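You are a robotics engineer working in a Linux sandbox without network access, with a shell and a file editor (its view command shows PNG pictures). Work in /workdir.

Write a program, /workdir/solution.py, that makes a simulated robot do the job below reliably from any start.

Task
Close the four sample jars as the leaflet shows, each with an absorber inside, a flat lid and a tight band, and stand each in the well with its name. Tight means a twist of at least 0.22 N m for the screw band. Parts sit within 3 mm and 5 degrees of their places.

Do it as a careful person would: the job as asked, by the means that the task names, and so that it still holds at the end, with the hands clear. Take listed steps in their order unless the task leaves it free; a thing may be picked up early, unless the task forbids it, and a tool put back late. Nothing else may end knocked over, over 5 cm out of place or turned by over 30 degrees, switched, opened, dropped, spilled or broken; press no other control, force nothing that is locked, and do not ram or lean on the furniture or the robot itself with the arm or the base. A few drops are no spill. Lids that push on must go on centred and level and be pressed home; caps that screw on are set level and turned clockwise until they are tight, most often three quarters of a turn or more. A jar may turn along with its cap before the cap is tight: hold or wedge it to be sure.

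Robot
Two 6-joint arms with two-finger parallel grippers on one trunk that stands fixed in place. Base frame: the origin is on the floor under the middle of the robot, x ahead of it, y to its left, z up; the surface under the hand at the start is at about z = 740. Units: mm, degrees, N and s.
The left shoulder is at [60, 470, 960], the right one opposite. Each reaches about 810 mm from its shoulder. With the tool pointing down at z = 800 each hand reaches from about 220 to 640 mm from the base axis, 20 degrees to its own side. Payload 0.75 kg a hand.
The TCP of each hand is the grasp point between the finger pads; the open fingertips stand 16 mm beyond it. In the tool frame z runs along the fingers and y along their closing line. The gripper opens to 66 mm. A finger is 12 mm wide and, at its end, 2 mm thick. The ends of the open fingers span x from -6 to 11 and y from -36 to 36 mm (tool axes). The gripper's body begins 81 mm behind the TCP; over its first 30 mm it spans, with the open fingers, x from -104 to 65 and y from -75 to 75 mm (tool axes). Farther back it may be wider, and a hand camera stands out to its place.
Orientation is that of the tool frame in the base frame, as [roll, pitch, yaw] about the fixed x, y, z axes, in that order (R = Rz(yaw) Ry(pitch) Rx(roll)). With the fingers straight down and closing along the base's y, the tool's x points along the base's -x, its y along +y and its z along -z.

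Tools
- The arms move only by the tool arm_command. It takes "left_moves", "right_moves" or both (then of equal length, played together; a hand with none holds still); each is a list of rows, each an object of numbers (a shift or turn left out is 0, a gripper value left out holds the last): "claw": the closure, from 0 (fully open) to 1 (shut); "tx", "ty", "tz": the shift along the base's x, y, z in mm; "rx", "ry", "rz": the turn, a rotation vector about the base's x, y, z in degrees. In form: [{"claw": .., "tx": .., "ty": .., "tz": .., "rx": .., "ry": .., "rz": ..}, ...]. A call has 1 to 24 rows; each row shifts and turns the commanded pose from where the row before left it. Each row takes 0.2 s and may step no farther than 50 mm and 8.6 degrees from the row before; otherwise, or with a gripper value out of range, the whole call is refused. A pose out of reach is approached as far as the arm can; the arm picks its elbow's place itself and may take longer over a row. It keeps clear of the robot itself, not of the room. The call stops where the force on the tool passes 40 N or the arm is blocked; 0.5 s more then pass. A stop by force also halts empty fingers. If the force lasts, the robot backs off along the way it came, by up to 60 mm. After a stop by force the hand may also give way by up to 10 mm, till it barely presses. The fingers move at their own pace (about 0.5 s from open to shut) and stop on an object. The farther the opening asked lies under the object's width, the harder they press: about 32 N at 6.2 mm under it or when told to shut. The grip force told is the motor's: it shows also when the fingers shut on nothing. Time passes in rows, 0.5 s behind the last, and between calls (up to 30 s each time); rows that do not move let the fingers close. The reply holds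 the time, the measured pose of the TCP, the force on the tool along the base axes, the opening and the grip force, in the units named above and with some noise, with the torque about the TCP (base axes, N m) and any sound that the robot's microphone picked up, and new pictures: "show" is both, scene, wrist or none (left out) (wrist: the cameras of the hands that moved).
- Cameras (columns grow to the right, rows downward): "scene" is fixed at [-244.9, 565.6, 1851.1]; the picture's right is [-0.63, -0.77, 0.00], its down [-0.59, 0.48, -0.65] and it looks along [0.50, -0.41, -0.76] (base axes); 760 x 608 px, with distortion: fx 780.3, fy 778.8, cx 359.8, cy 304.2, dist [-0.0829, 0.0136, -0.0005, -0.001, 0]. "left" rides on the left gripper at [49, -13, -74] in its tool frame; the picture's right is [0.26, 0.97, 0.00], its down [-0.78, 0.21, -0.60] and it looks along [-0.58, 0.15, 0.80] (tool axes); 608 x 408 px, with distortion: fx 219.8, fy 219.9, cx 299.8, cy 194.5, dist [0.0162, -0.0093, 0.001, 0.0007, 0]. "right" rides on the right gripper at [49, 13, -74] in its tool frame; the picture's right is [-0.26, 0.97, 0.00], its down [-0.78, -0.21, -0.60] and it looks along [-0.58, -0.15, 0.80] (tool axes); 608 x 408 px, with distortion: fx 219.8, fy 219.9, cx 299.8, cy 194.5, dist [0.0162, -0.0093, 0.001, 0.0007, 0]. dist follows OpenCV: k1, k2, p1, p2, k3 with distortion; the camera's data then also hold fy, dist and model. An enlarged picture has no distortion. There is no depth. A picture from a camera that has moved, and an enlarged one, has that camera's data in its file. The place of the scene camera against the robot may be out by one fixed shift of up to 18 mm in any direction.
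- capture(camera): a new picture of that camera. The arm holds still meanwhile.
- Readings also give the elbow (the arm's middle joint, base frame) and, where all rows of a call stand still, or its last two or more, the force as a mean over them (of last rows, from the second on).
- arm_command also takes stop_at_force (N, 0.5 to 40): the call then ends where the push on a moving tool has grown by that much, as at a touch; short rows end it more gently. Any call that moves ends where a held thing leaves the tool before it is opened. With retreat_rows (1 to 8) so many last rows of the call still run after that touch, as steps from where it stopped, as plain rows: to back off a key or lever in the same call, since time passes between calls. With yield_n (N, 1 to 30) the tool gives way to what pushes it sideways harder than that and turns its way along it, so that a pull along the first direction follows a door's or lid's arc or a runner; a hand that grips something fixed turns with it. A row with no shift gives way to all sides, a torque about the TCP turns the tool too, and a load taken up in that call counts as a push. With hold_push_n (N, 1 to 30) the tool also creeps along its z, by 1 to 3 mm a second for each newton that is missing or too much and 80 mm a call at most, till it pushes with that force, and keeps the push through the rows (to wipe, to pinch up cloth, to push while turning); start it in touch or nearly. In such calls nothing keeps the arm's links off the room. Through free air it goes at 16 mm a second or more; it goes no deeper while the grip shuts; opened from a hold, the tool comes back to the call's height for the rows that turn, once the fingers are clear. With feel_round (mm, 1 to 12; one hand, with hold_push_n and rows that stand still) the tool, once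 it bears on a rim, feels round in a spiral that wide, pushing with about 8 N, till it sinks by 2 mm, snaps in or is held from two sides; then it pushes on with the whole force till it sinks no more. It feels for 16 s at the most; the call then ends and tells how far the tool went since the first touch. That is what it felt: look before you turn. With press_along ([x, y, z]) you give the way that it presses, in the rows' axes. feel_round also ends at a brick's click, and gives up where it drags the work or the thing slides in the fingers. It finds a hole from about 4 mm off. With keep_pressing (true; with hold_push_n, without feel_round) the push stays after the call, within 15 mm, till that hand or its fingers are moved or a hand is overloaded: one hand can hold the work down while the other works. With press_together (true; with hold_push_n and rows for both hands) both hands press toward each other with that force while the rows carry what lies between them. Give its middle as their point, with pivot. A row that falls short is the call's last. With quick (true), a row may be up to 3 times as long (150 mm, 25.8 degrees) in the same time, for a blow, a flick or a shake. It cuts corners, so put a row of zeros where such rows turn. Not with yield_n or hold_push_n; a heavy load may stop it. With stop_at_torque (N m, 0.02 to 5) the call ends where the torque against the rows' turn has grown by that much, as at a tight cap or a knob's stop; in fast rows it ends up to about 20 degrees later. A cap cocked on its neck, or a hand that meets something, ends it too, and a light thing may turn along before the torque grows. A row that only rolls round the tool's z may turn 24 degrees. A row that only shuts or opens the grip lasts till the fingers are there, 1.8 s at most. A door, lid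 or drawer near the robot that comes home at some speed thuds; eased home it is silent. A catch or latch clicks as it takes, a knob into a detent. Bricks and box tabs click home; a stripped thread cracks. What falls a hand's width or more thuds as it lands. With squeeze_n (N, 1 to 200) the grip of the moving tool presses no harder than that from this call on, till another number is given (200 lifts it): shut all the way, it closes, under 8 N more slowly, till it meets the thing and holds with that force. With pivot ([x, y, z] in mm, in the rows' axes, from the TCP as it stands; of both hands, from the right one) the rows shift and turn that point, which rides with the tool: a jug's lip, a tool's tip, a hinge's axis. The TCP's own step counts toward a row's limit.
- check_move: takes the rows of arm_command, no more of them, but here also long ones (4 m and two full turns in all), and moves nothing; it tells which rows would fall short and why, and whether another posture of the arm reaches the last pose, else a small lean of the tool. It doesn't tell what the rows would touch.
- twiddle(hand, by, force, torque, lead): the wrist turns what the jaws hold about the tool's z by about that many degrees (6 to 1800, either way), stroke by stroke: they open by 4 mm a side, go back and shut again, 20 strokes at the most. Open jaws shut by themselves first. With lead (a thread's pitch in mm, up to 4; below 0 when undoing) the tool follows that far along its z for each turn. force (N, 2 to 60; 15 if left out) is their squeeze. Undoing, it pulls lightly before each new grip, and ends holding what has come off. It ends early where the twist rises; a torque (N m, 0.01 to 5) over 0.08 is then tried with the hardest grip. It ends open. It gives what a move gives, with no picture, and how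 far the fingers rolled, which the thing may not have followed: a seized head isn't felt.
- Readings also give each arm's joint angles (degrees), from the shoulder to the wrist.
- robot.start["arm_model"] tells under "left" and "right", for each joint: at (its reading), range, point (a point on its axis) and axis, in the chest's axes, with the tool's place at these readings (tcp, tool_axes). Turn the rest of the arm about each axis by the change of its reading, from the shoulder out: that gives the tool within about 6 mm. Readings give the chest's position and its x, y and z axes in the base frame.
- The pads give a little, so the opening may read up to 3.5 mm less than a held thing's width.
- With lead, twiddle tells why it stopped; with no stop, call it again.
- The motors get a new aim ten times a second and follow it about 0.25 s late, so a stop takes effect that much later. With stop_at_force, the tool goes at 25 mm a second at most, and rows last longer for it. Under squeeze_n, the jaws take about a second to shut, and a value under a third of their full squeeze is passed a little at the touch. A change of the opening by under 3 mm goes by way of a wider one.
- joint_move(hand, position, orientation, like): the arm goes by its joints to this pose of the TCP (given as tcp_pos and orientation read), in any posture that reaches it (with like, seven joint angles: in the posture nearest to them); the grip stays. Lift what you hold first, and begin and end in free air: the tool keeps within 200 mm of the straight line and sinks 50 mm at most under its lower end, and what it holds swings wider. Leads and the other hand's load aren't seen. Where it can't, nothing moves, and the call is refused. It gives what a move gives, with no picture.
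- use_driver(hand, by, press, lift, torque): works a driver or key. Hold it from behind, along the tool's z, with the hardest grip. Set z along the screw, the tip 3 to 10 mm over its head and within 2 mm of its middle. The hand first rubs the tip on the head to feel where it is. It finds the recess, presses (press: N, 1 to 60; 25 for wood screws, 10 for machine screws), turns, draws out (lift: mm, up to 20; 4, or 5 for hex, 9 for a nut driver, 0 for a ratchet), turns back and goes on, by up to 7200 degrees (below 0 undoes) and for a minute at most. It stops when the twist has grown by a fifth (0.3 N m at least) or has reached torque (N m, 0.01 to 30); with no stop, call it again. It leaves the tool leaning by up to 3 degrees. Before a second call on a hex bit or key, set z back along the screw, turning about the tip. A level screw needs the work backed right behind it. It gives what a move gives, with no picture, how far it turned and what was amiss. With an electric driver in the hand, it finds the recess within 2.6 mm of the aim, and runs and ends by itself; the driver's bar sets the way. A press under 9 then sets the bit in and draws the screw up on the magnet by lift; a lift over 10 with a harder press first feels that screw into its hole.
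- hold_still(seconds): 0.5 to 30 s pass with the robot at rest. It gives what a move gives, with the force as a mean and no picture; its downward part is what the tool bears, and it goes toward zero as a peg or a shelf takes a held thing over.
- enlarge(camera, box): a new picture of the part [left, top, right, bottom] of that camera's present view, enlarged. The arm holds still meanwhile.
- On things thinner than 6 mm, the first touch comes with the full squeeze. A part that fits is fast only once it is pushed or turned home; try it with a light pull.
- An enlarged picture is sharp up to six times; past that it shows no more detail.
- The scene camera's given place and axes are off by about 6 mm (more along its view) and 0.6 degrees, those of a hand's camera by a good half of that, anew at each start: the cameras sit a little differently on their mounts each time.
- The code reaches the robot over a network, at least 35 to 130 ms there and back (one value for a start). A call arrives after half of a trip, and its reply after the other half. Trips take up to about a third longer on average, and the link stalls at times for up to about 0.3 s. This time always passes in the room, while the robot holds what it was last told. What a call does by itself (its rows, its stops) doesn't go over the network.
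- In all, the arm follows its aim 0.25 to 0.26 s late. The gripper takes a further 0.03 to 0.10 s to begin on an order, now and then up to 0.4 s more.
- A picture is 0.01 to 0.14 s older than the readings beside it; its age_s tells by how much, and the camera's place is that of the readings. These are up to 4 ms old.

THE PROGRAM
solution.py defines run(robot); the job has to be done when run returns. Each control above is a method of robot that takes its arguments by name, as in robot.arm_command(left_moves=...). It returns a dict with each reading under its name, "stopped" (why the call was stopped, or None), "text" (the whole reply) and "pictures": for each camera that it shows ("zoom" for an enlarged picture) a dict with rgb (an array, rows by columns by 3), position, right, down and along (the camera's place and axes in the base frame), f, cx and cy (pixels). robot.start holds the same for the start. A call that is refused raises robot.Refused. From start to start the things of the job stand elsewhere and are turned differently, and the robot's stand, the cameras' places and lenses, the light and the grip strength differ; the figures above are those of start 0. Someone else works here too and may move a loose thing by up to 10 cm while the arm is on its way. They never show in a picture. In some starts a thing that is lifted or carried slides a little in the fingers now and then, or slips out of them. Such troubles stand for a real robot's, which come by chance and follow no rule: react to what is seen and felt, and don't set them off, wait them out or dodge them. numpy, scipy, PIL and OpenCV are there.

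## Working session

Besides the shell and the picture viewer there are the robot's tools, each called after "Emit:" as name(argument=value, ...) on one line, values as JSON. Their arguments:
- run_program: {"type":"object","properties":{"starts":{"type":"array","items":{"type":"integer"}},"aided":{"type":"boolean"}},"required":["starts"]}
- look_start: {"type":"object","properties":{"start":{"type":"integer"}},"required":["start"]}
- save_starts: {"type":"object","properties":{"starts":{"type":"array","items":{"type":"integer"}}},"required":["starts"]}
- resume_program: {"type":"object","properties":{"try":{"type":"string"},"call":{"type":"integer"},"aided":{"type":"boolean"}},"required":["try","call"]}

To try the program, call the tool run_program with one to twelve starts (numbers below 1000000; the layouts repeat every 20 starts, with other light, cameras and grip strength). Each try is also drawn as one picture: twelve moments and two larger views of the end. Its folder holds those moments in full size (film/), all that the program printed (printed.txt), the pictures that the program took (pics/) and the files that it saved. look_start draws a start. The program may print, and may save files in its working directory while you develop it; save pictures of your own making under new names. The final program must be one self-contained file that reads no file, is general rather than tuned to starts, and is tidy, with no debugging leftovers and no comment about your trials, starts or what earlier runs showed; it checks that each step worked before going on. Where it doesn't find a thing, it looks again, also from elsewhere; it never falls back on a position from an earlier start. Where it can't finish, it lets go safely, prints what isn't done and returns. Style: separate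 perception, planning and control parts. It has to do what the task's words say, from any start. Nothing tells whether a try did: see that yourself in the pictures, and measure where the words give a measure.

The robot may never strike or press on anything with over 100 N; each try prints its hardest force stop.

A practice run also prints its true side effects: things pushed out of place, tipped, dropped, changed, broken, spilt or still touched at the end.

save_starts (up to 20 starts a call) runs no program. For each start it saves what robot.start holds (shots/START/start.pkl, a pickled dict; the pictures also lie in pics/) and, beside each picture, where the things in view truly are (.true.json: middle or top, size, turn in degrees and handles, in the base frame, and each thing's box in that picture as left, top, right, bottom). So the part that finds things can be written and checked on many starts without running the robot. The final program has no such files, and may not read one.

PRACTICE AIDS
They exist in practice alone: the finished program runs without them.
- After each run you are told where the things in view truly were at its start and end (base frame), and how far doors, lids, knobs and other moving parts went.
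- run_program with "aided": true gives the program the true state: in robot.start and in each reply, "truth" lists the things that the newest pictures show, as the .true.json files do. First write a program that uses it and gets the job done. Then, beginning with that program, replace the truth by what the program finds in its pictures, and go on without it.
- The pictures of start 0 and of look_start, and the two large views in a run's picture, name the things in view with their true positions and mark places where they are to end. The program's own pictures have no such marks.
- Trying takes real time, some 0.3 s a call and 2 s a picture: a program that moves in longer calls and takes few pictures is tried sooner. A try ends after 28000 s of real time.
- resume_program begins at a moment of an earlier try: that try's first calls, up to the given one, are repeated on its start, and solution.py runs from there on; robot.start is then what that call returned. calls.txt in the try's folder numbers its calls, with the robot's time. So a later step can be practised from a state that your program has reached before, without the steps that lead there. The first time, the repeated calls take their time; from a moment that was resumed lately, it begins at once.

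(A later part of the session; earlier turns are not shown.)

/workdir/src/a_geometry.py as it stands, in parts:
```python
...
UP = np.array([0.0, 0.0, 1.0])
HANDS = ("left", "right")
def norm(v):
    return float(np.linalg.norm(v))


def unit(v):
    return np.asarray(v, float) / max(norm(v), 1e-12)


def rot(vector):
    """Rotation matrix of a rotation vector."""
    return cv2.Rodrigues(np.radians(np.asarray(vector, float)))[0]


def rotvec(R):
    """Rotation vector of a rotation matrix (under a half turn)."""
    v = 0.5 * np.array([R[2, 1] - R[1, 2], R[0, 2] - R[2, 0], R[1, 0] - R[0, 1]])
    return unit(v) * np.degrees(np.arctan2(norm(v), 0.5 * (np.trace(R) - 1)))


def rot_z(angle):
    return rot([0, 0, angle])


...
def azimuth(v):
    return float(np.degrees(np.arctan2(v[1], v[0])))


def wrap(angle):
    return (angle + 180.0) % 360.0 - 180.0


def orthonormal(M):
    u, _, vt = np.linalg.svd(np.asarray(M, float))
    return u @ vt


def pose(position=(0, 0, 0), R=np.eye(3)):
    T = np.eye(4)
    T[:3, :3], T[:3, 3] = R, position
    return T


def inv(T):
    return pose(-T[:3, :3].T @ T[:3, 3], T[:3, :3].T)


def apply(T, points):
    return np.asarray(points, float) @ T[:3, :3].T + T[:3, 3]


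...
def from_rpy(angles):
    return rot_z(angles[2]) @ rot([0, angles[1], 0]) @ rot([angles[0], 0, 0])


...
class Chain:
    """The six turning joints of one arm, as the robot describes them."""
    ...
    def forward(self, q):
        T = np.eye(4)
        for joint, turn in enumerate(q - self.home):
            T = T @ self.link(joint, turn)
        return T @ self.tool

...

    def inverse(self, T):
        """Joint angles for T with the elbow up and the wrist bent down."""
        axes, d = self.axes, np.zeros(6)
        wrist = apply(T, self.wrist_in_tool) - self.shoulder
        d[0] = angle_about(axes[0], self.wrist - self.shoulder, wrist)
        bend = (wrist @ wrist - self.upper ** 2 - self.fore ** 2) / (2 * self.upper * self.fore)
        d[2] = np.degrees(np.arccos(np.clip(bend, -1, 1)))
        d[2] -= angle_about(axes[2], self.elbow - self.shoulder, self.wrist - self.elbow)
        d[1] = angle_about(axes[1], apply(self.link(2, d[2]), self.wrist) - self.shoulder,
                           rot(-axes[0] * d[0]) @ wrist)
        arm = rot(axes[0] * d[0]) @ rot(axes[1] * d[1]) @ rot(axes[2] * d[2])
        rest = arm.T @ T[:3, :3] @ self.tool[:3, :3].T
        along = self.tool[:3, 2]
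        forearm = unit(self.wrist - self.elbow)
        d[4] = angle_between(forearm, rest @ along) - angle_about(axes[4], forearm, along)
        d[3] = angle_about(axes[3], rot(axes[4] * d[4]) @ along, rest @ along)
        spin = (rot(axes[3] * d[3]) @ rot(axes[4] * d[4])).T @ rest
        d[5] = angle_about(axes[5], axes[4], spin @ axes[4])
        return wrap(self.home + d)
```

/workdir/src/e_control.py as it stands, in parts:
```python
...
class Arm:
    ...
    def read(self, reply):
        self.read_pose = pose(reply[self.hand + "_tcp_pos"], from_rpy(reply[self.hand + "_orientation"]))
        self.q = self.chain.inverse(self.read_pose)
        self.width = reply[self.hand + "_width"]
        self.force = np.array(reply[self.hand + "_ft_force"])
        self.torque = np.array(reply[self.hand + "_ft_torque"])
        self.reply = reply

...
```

```bash
cd /workdir; python - <<'E'
s=open('src/a_geometry.py').read()
s=s.replace('''    def inverse(self, T):
        """Joint angles for T with the elbow up and the wrist bent down."""
        axes, d''','''    def inverse(self, T):
        """Joint angles for T with the elbow up and the wrist bent down."""
        return self.solve(T @ inv(self.forward(self.solve(T))) @ T)

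    def solve(self, T):
        """The same in closed form, for axes that meet exactly."""
        axes, d''')
open('src/a_geometry.py','w').write(s)
E
cat > src/b_perception.py <<'E'


# ====================================================================== perception

TABLE_Z = 740.0
HOLDER_SIZE = (180.0, 190.0, 26.0)
WELL_RADIUS = 28.85
WELLS = {"tomato": (-46.0, 52.0), "spinach": (46.0, 52.0), "pumpkin": (-46.0, -36.0), "beet": (46.0, -36.0)}
LABEL_SIZE, LABEL_BELOW = (56.0, 16.0), 41.5
# The step in log red, green and blue from the holder's wood to each label.
LABEL_STEP = {"tomato": (0.15, -0.65, -0.35), "spinach": (-0.8, -0.1, -0.25),
              "pumpkin": (0.25, 0.15, -0.4), "beet": (-0.55, -0.8, 0.1)}
TIP_Z = 16.0
LIGHTER, DARKER, ANY = unit([1, 1, 1]), -unit([1, 1, 1]), np.zeros(3)


class View:
    """A picture and its camera. Points to project are given in the base frame."""

    def __init__(self, picture, camera=None):
        self.rgb = np.asarray(picture["rgb"])
        self.size = np.array(self.rgb.shape[1::-1])
        self.focal = np.array([picture["f"], picture.get("fy", picture["f"])])
        self.centre = np.array([picture["cx"], picture["cy"]])
        self.dist = np.array(picture.get("dist", np.zeros(5)), float)
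        self.camera = stated_camera(picture) if camera is None else camera
        self.log = np.log(cv2.GaussianBlur(self.rgb.astype(np.float32), (0, 0), 0.7) + 10)
        self.free = np.ones(self.rgb.shape[:2], np.uint8)

    def local(self, points):
        return apply(inv(self.camera), points)

    def project(self, points):
        p = self.local(points)
        depth = np.maximum(p[..., 2], 1e-3)
        x, y = p[..., 0] / depth, p[..., 1] / depth
        if self.dist.any():
            k1, k2, p1, p2, k3 = self.dist
            r2 = np.minimum(x * x + y * y, 3.2)
            gain = 1 + r2 * (k1 + r2 * (k2 + r2 * k3))
            x, y = (x * gain + 2 * p1 * x * y + p2 * (r2 + 2 * x * x),
                    y * gain + 2 * p2 * x * y + p1 * (r2 + 2 * y * y))
        return np.clip(np.stack([x, y], -1) * self.focal + self.centre, -1e4, 1e4)

    def scale(self, point):
        """Pixels per mm at a point."""
        return self.focal[0] / max(self.local(point)[2], 10.0)

    def sample(self, image, pixels):
        pixels = pixels.astype(np.float32)
        return cv2.remap(image, pixels[..., 0], pixels[..., 1], cv2.INTER_LINEAR, borderMode=cv2.BORDER_REPLICATE)

    def shows(self, pixels):
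        """Which pixels lie in the picture and clear of the fingers."""
        inside = ((pixels > 2) & (pixels < self.size - 3)).all(-1)
        at = np.clip(np.rint(pixels).astype(int), 0, self.size - 1)
        return inside & (self.free[at[..., 1], at[..., 0]] > 0)

    def hide(self, points, margin=0.0):
        """Mark the convex hull of these points, and margin mm around it, as hidden."""
        hull = cv2.convexHull(np.rint(self.project(points)).astype(np.int32))
        cv2.fillConvexPoly(self.free, hull, 0)
        if margin:
            cv2.polylines(self.free, [hull], True, 0, int(2 * margin * self.scale(np.mean(points, 0))) + 1)

    def ground(self, centre, half, cell):
        """The level plane through centre as a map: its points, their log colours, and which are seen."""
        steps = np.arange(-int(half / cell), int(half / cell) + 1) * cell
        points = np.stack(np.broadcast_arrays(centre[0] + steps[None], centre[1] + steps[:, None], centre[2]), -1)
        pixels = self.project(points)
        blur = np.clip(0.4 * cell * self.focal[0] / norm(centre - self.camera[:3, 3]), 0.3, 4.0)
        colours = self.sample(cv2.GaussianBlur(self.log, (0, 0), blur), pixels)
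        return points, colours, self.shows(pixels) & (self.local(points)[..., 2] > 10)


def stated_camera(picture):
    return pose(picture["position"], orthonormal(np.transpose([picture[k] for k in ("right", "down", "along")])))


def chroma(colours):
    """Red against green and green against blue, from log colours."""
    return np.stack([colours[..., 0] - colours[..., 1], colours[..., 1] - colours[..., 2]], -1)


# An outline is an array with a row for each of its points: the point, the direction of the
# edge there, the direction out of the shape, and the colour step expected on the way out.

def line_outline(a, b, out, step, gap=3.0):
    a, b = np.asarray(a, float), np.asarray(b, float)
    return np.array([np.r_[a + f * (b - a), unit(b - a), out, step]
                     for f in np.linspace(0, 1, max(2, int(norm(b - a) / gap)))])


def circle_outline(centre, radius, step, count=60):
    angles = np.arange(count) * 2 * np.pi / count
    out = np.c_[np.cos(angles), np.sin(angles), 0 * angles]
    return np.c_[np.asarray(centre) + radius * out, np.cross(UP, out), out, np.tile(step, (count, 1))]


def box_outline(centre, size, step, gap=3.0, corner=1.5):
    sides = []
    for out in np.array([[1.0, 0, 0], [-1, 0, 0], [0, 1, 0], [0, -1, 0]]):
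        along = np.cross(UP, out)
        middle = np.asarray(centre) + out * (np.abs(out[:2]) @ size[:2]) / 2
        half = along * (np.abs(along[:2]) @ size[:2] / 2 - corner)
        sides.append(line_outline(middle - half, middle + half, out, step, gap))
    return np.vstack(sides)


def holder_outline():
    parts = [box_outline((0, 0, 0), HOLDER_SIZE, ANY, gap=5.0, corner=10.0)]
    for name, (x, y) in WELLS.items():
        parts.append(circle_outline((x, y, 0), WELL_RADIUS, LIGHTER))
        parts.append(box_outline((x, y - LABEL_BELOW, 0), LABEL_SIZE, -unit(LABEL_STEP[name])))
    return np.vstack(parts)


def finger_outline(width):
    """The edges of both fingertips that the hand's camera sees against the room, in the tool frame."""
    parts = []
    for side in (-1, 1):
        def at(x, y, z):
            return np.array([x, side * (width / 2 + y), z])
        parts += [line_outline(at(0.0, 0, TIP_Z), at(7.7, 0, TIP_Z), UP, LIGHTER, 0.5),
                  line_outline(at(-2.4, 0.4, 14.5), at(-9.2, 2.2, -5), (-1, 0, 0), LIGHTER, 1.0),
                  line_outline(at(8.7, 2.7, 14.5), at(12.7, 10.8, -5), (1, side, 0), LIGHTER, 1.0)]
    return np.vstack(parts)


def finger_hulls(width):
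    """Corner points round each finger, in the tool frame."""
    corners = np.array([[-2, 0, 16.5], [9.5, 0, 16.5], [8.5, 2.1, 16.5], [-20, 0, -40], [22, 0, -40],
                        [21, 26, -40], [-20, 26, -40]])
    return [(corners + [0, width / 2, 0]) * [1, side, 1] for side in (-1, 1)]


HOLDER_OUTLINE = holder_outline()


class Fit:
    """An outline laid on a picture: its pose, and how well the picture bears it out."""

    def __init__(self, T, information, seen, good):
        self.pose, self.information, self.seen, self.good = T, information, seen, good
        self.position, self.axis = T[:3, 3], T[:3, 2]
        self.count = int(good.sum())
        self.support = good.sum() / max(seen.sum(), 1)


def find_edges(view, outline, T, reach):
    """Look across the outline, reach pixels each way, for the edge that each point belongs to."""
    points = apply(T, outline[:, :3])
    pixels = view.project(points)
    along = view.project(points + 0.1 * outline[:, 3:6] @ T[:3, :3].T) - pixels
    along /= np.linalg.norm(along, axis=1, keepdims=True) + 1e-9
    across = along[:, ::-1] * [1, -1]
    outward = view.project(points + 0.1 * outline[:, 6:9] @ T[:3, :3].T) - pixels
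    across *= np.where((outward * across).sum(1, keepdims=True) < 0, -1, 1)
    pitch = max(0.7, reach / 14)
    offsets = np.arange(-int(reach / pitch) - 3, int(reach / pitch) + 4) * pitch
    line = pixels[:, None] + offsets[None, :, None] * across[:, None]
    profile = sum(view.sample(view.log, line + side * along[:, None]) for side in (-1.5, 0, 1.5)) / 3
    change, expected = profile[:, 2:] - profile[:, :-2], outline[:, None, 9:]
    score = np.where(expected.any(2), (change * expected).sum(2), np.linalg.norm(change, axis=2))
    before, here, after, offsets = score[:, :-2], score[:, 1:-1], score[:, 2:], offsets[2:-2]
    peaks = np.where((here >= before) & (here >= after) & view.shows(line[:, 2:-2]), here, 0)
    best = np.arange(len(points)), np.argmax(np.minimum(peaks, 0.3 + 0.2 * peaks)
                                             * np.exp(-0.7 * (offsets / reach) ** 2), 1)
    bend = np.minimum(before[best] - 2 * here[best] + after[best], -1e-6)
    offset = offsets[best[1]] + pitch * np.clip(0.5 * (before[best] - after[best]) / bend, -0.5, 0.5)
    seen = view.shows(pixels) & (view.local(points)[:, 2] > 10)
    return pixels + offset[:, None] * across, across, np.clip((peaks[best] - 0.03) / 0.1, 0, 1) * seen, seen


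def fit_outline(view, outline, guess, reach, spread, prior=None):
    """Move an outline from guess onto the picture's edges, searching reach mm at first.

    spread: how far the pose may be expected from prior (the guess if left out), as shifts
    along and turns about the base's axes.
    """
    T, prior = guess.copy(), guess if prior is None else prior
    stiffness = np.diag(0.5 / np.asarray(spread, float) ** 2)
    reach = max(reach * view.scale(T[:3, 3]), 2.0)
    for reach in np.geomspace(reach, 2.0, max(2, int(np.log(reach / 2) / 0.4) + 2)):
        hits, across, strength, seen = find_edges(view, outline, T, reach)
        for round_ in range(5):
            points = apply(T, outline[:, :3])
            error = ((hits - view.project(points)) * across).sum(1)
            local = view.local(points)
            depth = np.maximum(local[:, 2:], 10.0)
            slope = across * view.focal / depth
            slope = np.c_[slope, -(slope * local[:, :2]).sum(1, keepdims=True) / depth] @ view.camera[:3, :3].T
            J = np.c_[slope, np.radians(np.cross(points - T[:3, 3], slope))]
            weight = strength / (1 + (error / max(0.5 * reach * 0.72 ** round_, 0.7)) ** 2) ** 2
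            weight = weight * 0.25 / max(1.0, reach / 4) ** 2
            information = J.T @ (J * weight[:, None])
            back = np.r_[prior[:3, 3] - T[:3, 3], rotvec(prior[:3, :3] @ T[:3, :3].T)]
            change = np.linalg.solve(information + stiffness, J.T @ (weight * error) + stiffness @ back)
            T = pose(T[:3, 3] + change[:3], rot(change[3:]) @ T[:3, :3])
    return Fit(T, information, seen, (np.abs(error) < 1.2) & (strength > 0.3))


def label_template(yaw, cell):
    """What the four labels add to the colour of the wood round them, for a holder turned by yaw."""
    steps = np.arange(-int(110 / cell), int(110 / cell) + 1) * cell
    x, y = np.moveaxis(np.stack(np.meshgrid(steps, steps), -1) @ rot_z(yaw)[:2, :2], -1, 0)
    template = np.zeros(x.shape + (2,), np.float32)
    for name, (wx, wy) in WELLS.items():
        dx, dy = np.abs(x - wx) - LABEL_SIZE[0] / 2, np.abs(y - wy + LABEL_BELOW) - LABEL_SIZE[1] / 2
        label = (dx < 0) & (dy < 0)
        around = (dx < 8) & (dy < 10) & ~label
        colour = unit(chroma(np.array(LABEL_STEP[name])))
        template[label] += colour / label.sum()
        template[around] -= colour / around.sum()
    return template


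def find_holder(view, near, radius, yaws=range(0, 360, 6), tilt=0.5):
    """The holder's top (a Fit) within radius of near, or None. tilt: the camera's likely error."""
    cell = 2.5
    points, colours, seen = view.ground(np.r_[near[:2], TABLE_Z + HOLDER_SIZE[2]], radius + 112, cell)
    seen &= colours.max(2) > np.log(50)
    if seen.sum() < 500:
        return None
    tint = chroma(colours)
    tint = np.where(seen[..., None], np.clip(tint - np.median(tint[seen], 0), -0.7, 0.7), 0).astype(np.float32)
    guesses = []
    for yaw in yaws:
        template = label_template(yaw, cell)
        _, score, _, (j, i) = cv2.minMaxLoc(cv2.matchTemplate(tint, template, cv2.TM_CCORR))
        guesses.append((score, pose(points[i + len(template) // 2, j + len(template) // 2], rot_z(yaw))))
    spread = [30, 30, 4 * tilt, tilt, tilt, 10]
    best = None
    for _, guess in sorted(guesses, key=lambda g: -g[0])[:5]:
        for reach in (5.0, 10.0):
            fit = fit_outline(view, HOLDER_OUTLINE, guess, reach, spread)
            fit = fit_outline(view, HOLDER_OUTLINE, fit.pose, 4.0, spread, guess)
            if best is None or fit.count > best.count:
                best = fit
        if best.support > 0.7 and best.count > 250:
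            break
    return best if best.support > 0.5 and best.count > 150 else None


def find_fingertips(view, tool, width):
    """The point midway between the fingertips in the base frame, or None."""
    fit = fit_outline(view, finger_outline(width), tool, 12.0, [6, 6, 6, 0.01, 0.01, 0.01])
    return apply(fit.pose, [0, 0, TIP_Z]) if fit.count > 0.6 * len(fit.good) else None
E
cat > src/c_calibration.py <<'E'


# ===================================================================== calibration


class Body:
    """An arm as it truly is: its chain, the offsets of its joint readings, and its camera's mount."""

    SPREAD = np.r_[1.5, 1.0, 1.0, 4.0, 1.5, 4.0, [4.0] * 3, [0.3] * 3]

    def __init__(self, start, hand):
        self.chain = Chain(start, hand)
        self.lens = View(start["pictures"][hand], np.eye(4))
        tool = pose(start[hand + "_tcp_pos"], from_rpy(start[hand + "_orientation"]))
        self.stated_mount = inv(tool) @ stated_camera(start["pictures"][hand])
        self.set(np.zeros(12))

    def set(self, errors):
        self.errors, self.offsets = errors, errors[:6]
        self.mount = pose(self.stated_mount[:3, 3] + errors[6:9], rot(errors[9:]) @ self.stated_mount[:3, :3])

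    def tool(self, q):
        return self.chain.forward(q + self.offsets)

    def camera(self, q):
        return self.tool(q) @ self.mount

    def joints(self, T):
        return self.chain.inverse(T) - self.offsets


class Calibration:
    """Fits both bodies, and the holder's place, to sightings of the holder and of the fingertips."""

    def __init__(self, bodies):
        self.bodies = bodies
        self.sightings, self.fingertips, self.places = [], [], []

    def holder(self, place=-1):
        x, y, yaw = self.places[place]
        return pose((x, y, TABLE_Z + HOLDER_SIZE[2]), rot_z(yaw))

    def add_fingertips(self, hand, view, tips):
        self.fingertips.append((hand, view.local(tips)))

    def add_holder(self, hand, q, view, fit, moved):
        """moved: the holder does not stand where it stood at the sighting before."""
        if moved or not self.places:
            self.places.append(np.r_[fit.position[:2], azimuth(fit.pose[:3, 0])])
        floor = np.diag([0.3] * 3 + [0.08] * 3) ** 2
        whiten = np.linalg.cholesky(np.linalg.inv(np.linalg.inv(fit.information + 1e-4 * np.eye(6)) + floor)).T
        self.sightings.append((hand, q, inv(view.camera) @ fit.pose, whiten, len(self.places) - 1))

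    def residuals(self, x):
        for k, hand in enumerate(HANDS):
            self.bodies[hand].set(x[12 * k:12 * k + 12])
        self.places = list(x[24:].reshape(-1, 3))
        parts = [x[:24] / np.tile(Body.SPREAD, 2)]
        for hand, tips in self.fingertips:
            parts.append((apply(self.bodies[hand].mount, tips) - [0, 0, TIP_Z]) / [0.25, 0.2, 0.4])
        for hand, q, relative, whiten, place in self.sightings:
            seen, holder = self.bodies[hand].camera(q) @ relative, self.holder(place)
            parts.append(whiten @ np.r_[seen[:3, 3] - holder[:3, 3], rotvec(seen[:3, :3] @ holder[:3, :3].T)])
        return np.concatenate(parts)

    def solve(self):
        """Fit all; gives each holder sighting's misfit in units of its expected error."""
        x = np.concatenate([self.bodies[hand].errors for hand in HANDS] + self.places)
        x = least_squares(self.residuals, x, loss="soft_l1", f_scale=2.0, x_scale="jac", max_nfev=25).x
        misfit = self.residuals(x)[24 + 3 * len(self.fingertips):]
        return np.sqrt((misfit.reshape(-1, 6) ** 2).mean(1))
E
cat > tmp/t1.py <<'E'
import pickle,time,sys
exec(''.join(open(f'/workdir/src/{f}.py').read() for f in('a_geometry','b_perception','c_calibration')))
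np.set_printoptions(precision=2,suppress=True,linewidth=200)
for s in range(20):
    st=pickle.load(open(f'shots/{s}/start.pkl','rb')); o=[]
    for h in HANDS:
        v=View(st['pictures'][h]); tool=pose(st[h+'_tcp_pos'],from_rpy(st[h+'_orientation']))
        f=fit_outline(v,finger_outline(66),tool,12.0,[6,6,6,.01,.01,.01]); o+=[(inv(tool)@f.pose)[:3,3],f.count,len(f.good)]
    import json
    T=[t for c in('scene','left','right') for t in json.load(open(f'shots/{s}/pics/000_{c}.true.json'))['things'] if t['name']=='jar holder'][0]
    t0=time.time(); f=find_holder(View(st['pictures']['scene']),np.array([480,50,0]),250,tilt=.6)
    print(s,*o,'| scene',None if f is None else (f.position-T['centre'],round(wrap(azimuth(f.pose[:3,0])-T['yaw']),1),f.count,round(f.support,2)),round(time.time()-t0,1))
E
python tmp/t1.py
```

```text
0 [-1.36 -0.66 -0.47] 112 112 [ 3.88  2.4  -6.13] 111 112 | scene (array([ 1.58,  3.71, 13.76]), -1.2, 333, np.float64(0.62)) 0.7
1 [ 4.08  1.11 -2.73] 112 112 [ 0.49 -2.92 -0.01] 112 112 | scene (array([ 7.04,  6.68, 14.5 ]), 0.6, 468, np.float64(0.87)) 0.5
2 [ 2.39 -2.46 -4.45] 112 112 [ 4.12 -0.38  0.47] 112 112 | scene None 0.7
3 [-1.98 -0.39 -1.44] 112 112 [-2.21  0.38 -0.11] 112 112 | scene (array([ 3.36,  3.97, 14.75]), -0.5, 465, np.float64(0.86)) 0.5
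4 [ 3.24 -4.11 -7.56] 109 112 [-2.56 -1.08  0.53] 112 112 | scene (array([-16.5 ,  11.15,  10.93]), -0.9, 503, np.float64(0.93)) 0.4
5 [-1.23  1.76  6.21] 112 112 [ 2.01 -5.26  3.1 ] 112 112 | scene (array([ 19.19, -11.98,  16.46]), 0.2, 477, np.float64(0.88)) 0.4
6 [-3.11  1.23 -2.16] 112 112 [-2.45  2.3   0.55] 111 112 | scene (array([  5.72, -22.57,  17.84]), -0.5, 458, np.float64(0.85)) 0.4
7 [-5.03 -0.56  2.58] 112 112 [-1.55 -2.15 -6.64] 112 112 | scene (array([  8.45, -11.31,  17.05]), 0.8, 438, np.float64(0.81)) 0.5
8 [-1.38 -0.41  0.39] 107 112 [ 1.11  0.96 -5.87] 112 112 | scene (array([-4.98, -5.09, 14.11]), -0.3, 468, np.float64(0.87)) 0.4
9 [-3.11  1.12  8.34] 112 112 [3.36 2.43 1.87] 112 112 | scene (array([ 6.44,  6.82, 14.51]), 0.2, 435, np.float64(0.81)) 0.5
10 [ 1.04  0.35 -4.99] 112 112 [-3.36 -2.06 -0.55] 112 112 | scene (array([ 1.47, -7.72, 15.68]), -0.1, 437, np.float64(0.81)) 0.5
11 [1.77 3.07 1.45] 103 112 [-0.98 -3.8   1.83] 112 112 | scene None 0.6
12 [ 1.55 -2.29 -7.79] 112 112 [ 3.54  0.81 -3.98] 112 112 | scene None 0.6
13 [-1.53  1.04  3.6 ] 107 112 [ 3.2  -2.84 -1.99] 112 112 | scene (array([ 7.47, -8.04, 14.14]), -1.1, 483, np.float64(0.89)) 0.4
14 [-0.54  1.81  1.55] 112 112 [-5.   -0.64 -0.59] 112 112 | scene None 0.6
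15 [ 1.89 -1.55 -4.87] 112 112 [ 0.36 -1.32  0.33] 112 112 | scene (array([-13.36, -15.23,  16.23]), -0.2, 462, np.float64(0.86)) 0.4
16 [-2.75 -1.7   1.1 ] 92 112 [1.   0.07 0.17] 112 112 | scene (array([ 2.79,  1.48, 12.23]), -0.5, 462, np.float64(0.86)) 0.4
17 [ 1.79 -5.18  1.11] 110 112 [ 4.35  0.42 -0.63] 111 112 | scene (array([12.86,  4.66, 18.03]), 0.9, 493, np.float64(0.91)) 0.4
18 [ 2.6   0.79 -3.28] 110 112 [ 1.27  1.27 -5.34] 112 112 | scene (array([  7.73, -10.16,  15.78]), -0.2, 446, np.float64(0.83)) 0.4
19 [-1.79  0.69 -0.52] 112 112 [-1.17  3.72 -2.75] 112 112 | scene (array([  7.35, -17.97,  15.3 ]), -0.4, 456, np.float64(0.84)) 0.4
```

```bash
cd /workdir && ls -la . src exp tmp runs && cat src/a_geometry.py
```

```text
.:
total 48
drwxr-xr-x  9 agent agent  4096 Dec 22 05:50 .
drwxr-xr-x 22 root  root   4096 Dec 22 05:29 ..
drwxr-xr-x  2 agent agent  4096 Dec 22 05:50 exp
drwxr-xr-x  2 agent agent  4096 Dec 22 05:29 pics
drwxr-xr-x 10 agent agent  4096 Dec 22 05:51 runs
drwxr-xr-x 22 agent agent  4096 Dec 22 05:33 shots
-rw-r--r--  1 agent agent 11557 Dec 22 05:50 solution.py
drwxr-xr-x  2 agent agent  4096 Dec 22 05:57 src
drwxr-xr-x  3 agent agent  4096 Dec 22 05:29 start0
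drwxr-xr-x  2 agent agent  4096 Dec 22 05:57 tmp

exp:
total 40
drwxr-xr-x 2 agent agent 4096 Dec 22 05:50 .
drwxr-xr-x 9 agent agent 4096 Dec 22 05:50 ..
-rw-r--r-- 1 agent agent 3853 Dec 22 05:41 base.py
-rw-r--r-- 1 agent agent  942 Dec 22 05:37 e1.py
-rw-r--r-- 1 agent agent 1287 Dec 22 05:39 e2.py
-rw-r--r-- 1 agent agent 1298 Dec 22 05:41 e3.py
-rw-r--r-- 1 agent agent 1738 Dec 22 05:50 e4.py
-rw-r--r-- 1 agent agent 5101 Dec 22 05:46 fit.py
-rw-r--r-- 1 agent agent 1105 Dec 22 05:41 vis.py

runs:
total 40
drwxr-xr-x 10 agent agent 4096 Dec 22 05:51 .
drwxr-xr-x  9 agent agent 4096 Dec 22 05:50 ..
drwxr-xr-x  3 agent agent 4096 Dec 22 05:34 002_start1
drwxr-xr-x  4 agent agent 4096 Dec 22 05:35 003_start5
drwxr-xr-x  4 agent agent 4096 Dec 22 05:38 004_start5
drwxr-xr-x  4 agent agent 4096 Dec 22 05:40 005_start1
drwxr-xr-x  4 agent agent 4096 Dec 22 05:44 006_start1
drwxr-xr-x  4 agent agent 4096 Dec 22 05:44 006_start12
drwxr-xr-x  4 agent agent 4096 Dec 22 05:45 006_start5
drwxr-xr-x  4 agent agent 4096 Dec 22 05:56 007_start5

src:
total 44
drwxr-xr-x 2 agent agent  4096 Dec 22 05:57 .
drwxr-xr-x 9 agent agent  4096 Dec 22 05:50 ..
-rw-r--r-- 1 agent agent  5537 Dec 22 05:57 a_geometry.py
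-rw-r--r-- 1 agent agent 12482 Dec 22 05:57 b_perception.py
-rw-r--r-- 1 agent agent  3145 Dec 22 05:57 c_calibration.py
-rw-r--r-- 1 agent agent  4442 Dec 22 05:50 e_control.py

tmp:
total 17024
drwxr-xr-x 2 agent agent    4096 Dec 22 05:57 .
drwxr-xr-x 9 agent agent    4096 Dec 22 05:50 ..
-rw-r--r-- 1 agent agent  514582 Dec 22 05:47 a.png
-rw-r--r-- 1 agent agent     625 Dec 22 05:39 an1.py
-rw-r--r-- 1 agent agent     343 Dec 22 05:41 an2.py
-rw-r--r-- 1 agent agent     863 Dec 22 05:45 an3.py
-rw-r--r-- 1 agent agent    1722 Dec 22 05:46 an4.py
-rw-r--r-- 1 agent agent    1735 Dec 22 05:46 an5.py
-rw-r--r-- 1 agent agent    2816 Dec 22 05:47 an6.py
-rw-r--r-- 1 agent agent    2087 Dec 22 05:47 an7.py
-rw-r--r-- 1 agent agent    1778 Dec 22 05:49 an8.py
-rw-r--r-- 1 agent agent     984 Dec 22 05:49 an9.py
-rw-r--r-- 1 agent agent 2386246 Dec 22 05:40 b.png
-rw-r--r-- 1 agent agent 3443775 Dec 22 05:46 cal.pkl
-rw-r--r-- 1 agent agent 2159151 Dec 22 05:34 m0.png
-rw-r--r-- 1 agent agent 2245506 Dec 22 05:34 m1.png
-rw-r--r-- 1 agent agent 2133017 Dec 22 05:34 m2.png
-rw-r--r-- 1 agent agent 2241019 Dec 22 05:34 m3.png
-rw-r--r-- 1 agent agent 2235494 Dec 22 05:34 m4.png
-rw-r--r-- 1 agent agent     304 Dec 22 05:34 mont.py
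-rw-r--r-- 1 agent agent     779 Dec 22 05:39 sheet.py
-rw-r--r-- 1 agent agent     938 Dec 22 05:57 t1.py
"""Close four sample jars as the leaflet shows and leave each in the well with its name.

Parts of the program:
  geometry     poses and the arm's kinematic chain
  perception   finds things in pictures and fits their outlines
  calibration  learns each arm's joint offsets and camera mount from views of the holder
  planning     chooses grasps, viewpoints and a place for the holder
  control      moves an arm against its joint friction
  job          the leaflet's steps, each with its check

Units: mm, degrees, N. Poses are 4 x 4 matrices.
"""
import cv2
import numpy as np
from scipy.optimize import least_squares

# ======================================================================== geometry

UP = np.array([0.0, 0.0, 1.0])
HANDS = ("left", "right")


def norm(v):
    return float(np.linalg.norm(v))


def unit(v):
    return np.asarray(v, float) / max(norm(v), 1e-12)


def rot(vector):
    """Rotation matrix of a rotation vector."""
    return cv2.Rodrigues(np.radians(np.asarray(vector, float)))[0]


def rotvec(R):
    """Rotation vector of a rotation matrix (under a half turn)."""
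    v = 0.5 * np.array([R[2, 1] - R[1, 2], R[0, 2] - R[2, 0], R[1, 0] - R[0, 1]])
    return unit(v) * np.degrees(np.arctan2(norm(v), 0.5 * (np.trace(R) - 1)))


def rot_z(angle):
    return rot([0, 0, angle])


def rot_between(a, b):
    """The smallest rotation that takes direction a to direction b."""
    return rot(unit(np.cross(a, b)) * angle_between(a, b))


def angle_between(a, b):
    return float(np.degrees(np.arctan2(norm(np.cross(a, b)), np.dot(a, b))))


def angle_about(axis, a, b):
    """The turn about axis that takes a to b."""
    a, b = a - axis * (a @ axis), b - axis * (b @ axis)
    return float(np.degrees(np.arctan2(np.cross(a, b) @ axis, a @ b)))


def azimuth(v):
    return float(np.degrees(np.arctan2(v[1], v[0])))


def wrap(angle):
    return (angle + 180.0) % 360.0 - 180.0


def orthonormal(M):
    u, _, vt = np.linalg.svd(np.asarray(M, float))
    return u @ vt


def pose(position=(0, 0, 0), R=np.eye(3)):
    T = np.eye(4)
    T[:3, :3], T[:3, 3] = R, position
    return T


def inv(T):
    return pose(-T[:3, :3].T @ T[:3, 3], T[:3, :3].T)


def apply(T, points):
    return np.asarray(points, float) @ T[:3, :3].T + T[:3, 3]


def shifted(T, shift):
    return pose(T[:3, 3] + shift, T[:3, :3])


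def from_rpy(angles):
    return rot_z(angles[2]) @ rot([0, angles[1], 0]) @ rot([angles[0], 0, 0])


def to_rpy(R):
    return np.degrees([np.arctan2(R[2, 1], R[2, 2]), -np.arcsin(R[2, 0]), np.arctan2(R[1, 0], R[0, 0])])


def tool_axes(heading, lean=0.0):
    """Fingers down, then leant so that they point toward heading; the closing line stays level."""
    return rot_z(heading) @ rot([0, -lean, 0]) @ np.diag([-1.0, 1.0, -1.0])


class Chain:
    """The six turning joints of one arm, as the robot describes them."""

    JOINTS = [0, 1, 3, 4, 5, 6]

    def __init__(self, start, hand):
        model = start["arm_model"][hand]
        chest = pose(start["chest position"], orthonormal(np.transpose(start["chest axes"])))
        self.home = np.array(model["at"])[self.JOINTS]
        self.limits = np.array(model["range"])[self.JOINTS]
        self.points = apply(chest, model["point"])[self.JOINTS]
        self.axes = np.array([unit(chest[:3, :3] @ a) for a in np.array(model["axis"])[self.JOINTS]])
        self.tool = chest @ pose(model["tcp"], orthonormal(np.transpose(model["tool_axes"])))
        self.shoulder, self.elbow, self.wrist = self.points[[1, 2, 4]]
        self.wrist_in_tool = apply(inv(self.tool), self.wrist)
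        self.upper, self.fore = norm(self.elbow - self.shoulder), norm(self.wrist - self.elbow)

    def link(self, joint, turn):
        R = rot(self.axes[joint] * turn)
        return pose(self.points[joint] - R @ self.points[joint], R)

    def forward(self, q):
        T = np.eye(4)
        for joint, turn in enumerate(q - self.home):
            T = T @ self.link(joint, turn)
        return T @ self.tool

    def span(self, T):
        """Distance from the shoulder to the wrist for the tool pose T."""
        return norm(apply(T, self.wrist_in_tool) - self.shoulder)

    def inverse(self, T):
        """Joint angles for T with the elbow up and the wrist bent down."""
        return self.solve(T @ inv(self.forward(self.solve(T))) @ T)

    def solve(self, T):
        """The same in closed form, for axes that meet exactly."""
        axes, d = self.axes, np.zeros(6)
        wrist = apply(T, self.wrist_in_tool) - self.shoulder
        d[0] = angle_about(axes[0], self.wrist - self.shoulder, wrist)
        bend = (wrist @ wrist - self.upper ** 2 - self.fore ** 2) / (2 * self.upper * self.fore)
        d[2] = np.degrees(np.arccos(np.clip(bend, -1, 1)))
        d[2] -= angle_about(axes[2], self.elbow - self.shoulder, self.wrist - self.elbow)
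        d[1] = angle_about(axes[1], apply(self.link(2, d[2]), self.wrist) - self.shoulder,
                           rot(-axes[0] * d[0]) @ wrist)
        arm = rot(axes[0] * d[0]) @ rot(axes[1] * d[1]) @ rot(axes[2] * d[2])
        rest = arm.T @ T[:3, :3] @ self.tool[:3, :3].T
        along = self.tool[:3, 2]
        forearm = unit(self.wrist - self.elbow)
        d[4] = angle_between(forearm, rest @ along) - angle_about(axes[4], forearm, along)
        d[3] = angle_about(axes[3], rot(axes[4] * d[4]) @ along, rest @ along)
        spin = (rot(axes[3] * d[3]) @ rot(axes[4] * d[4])).T @ rest
        d[5] = angle_about(axes[5], axes[4], spin @ axes[4])
        return wrap(self.home + d)
```

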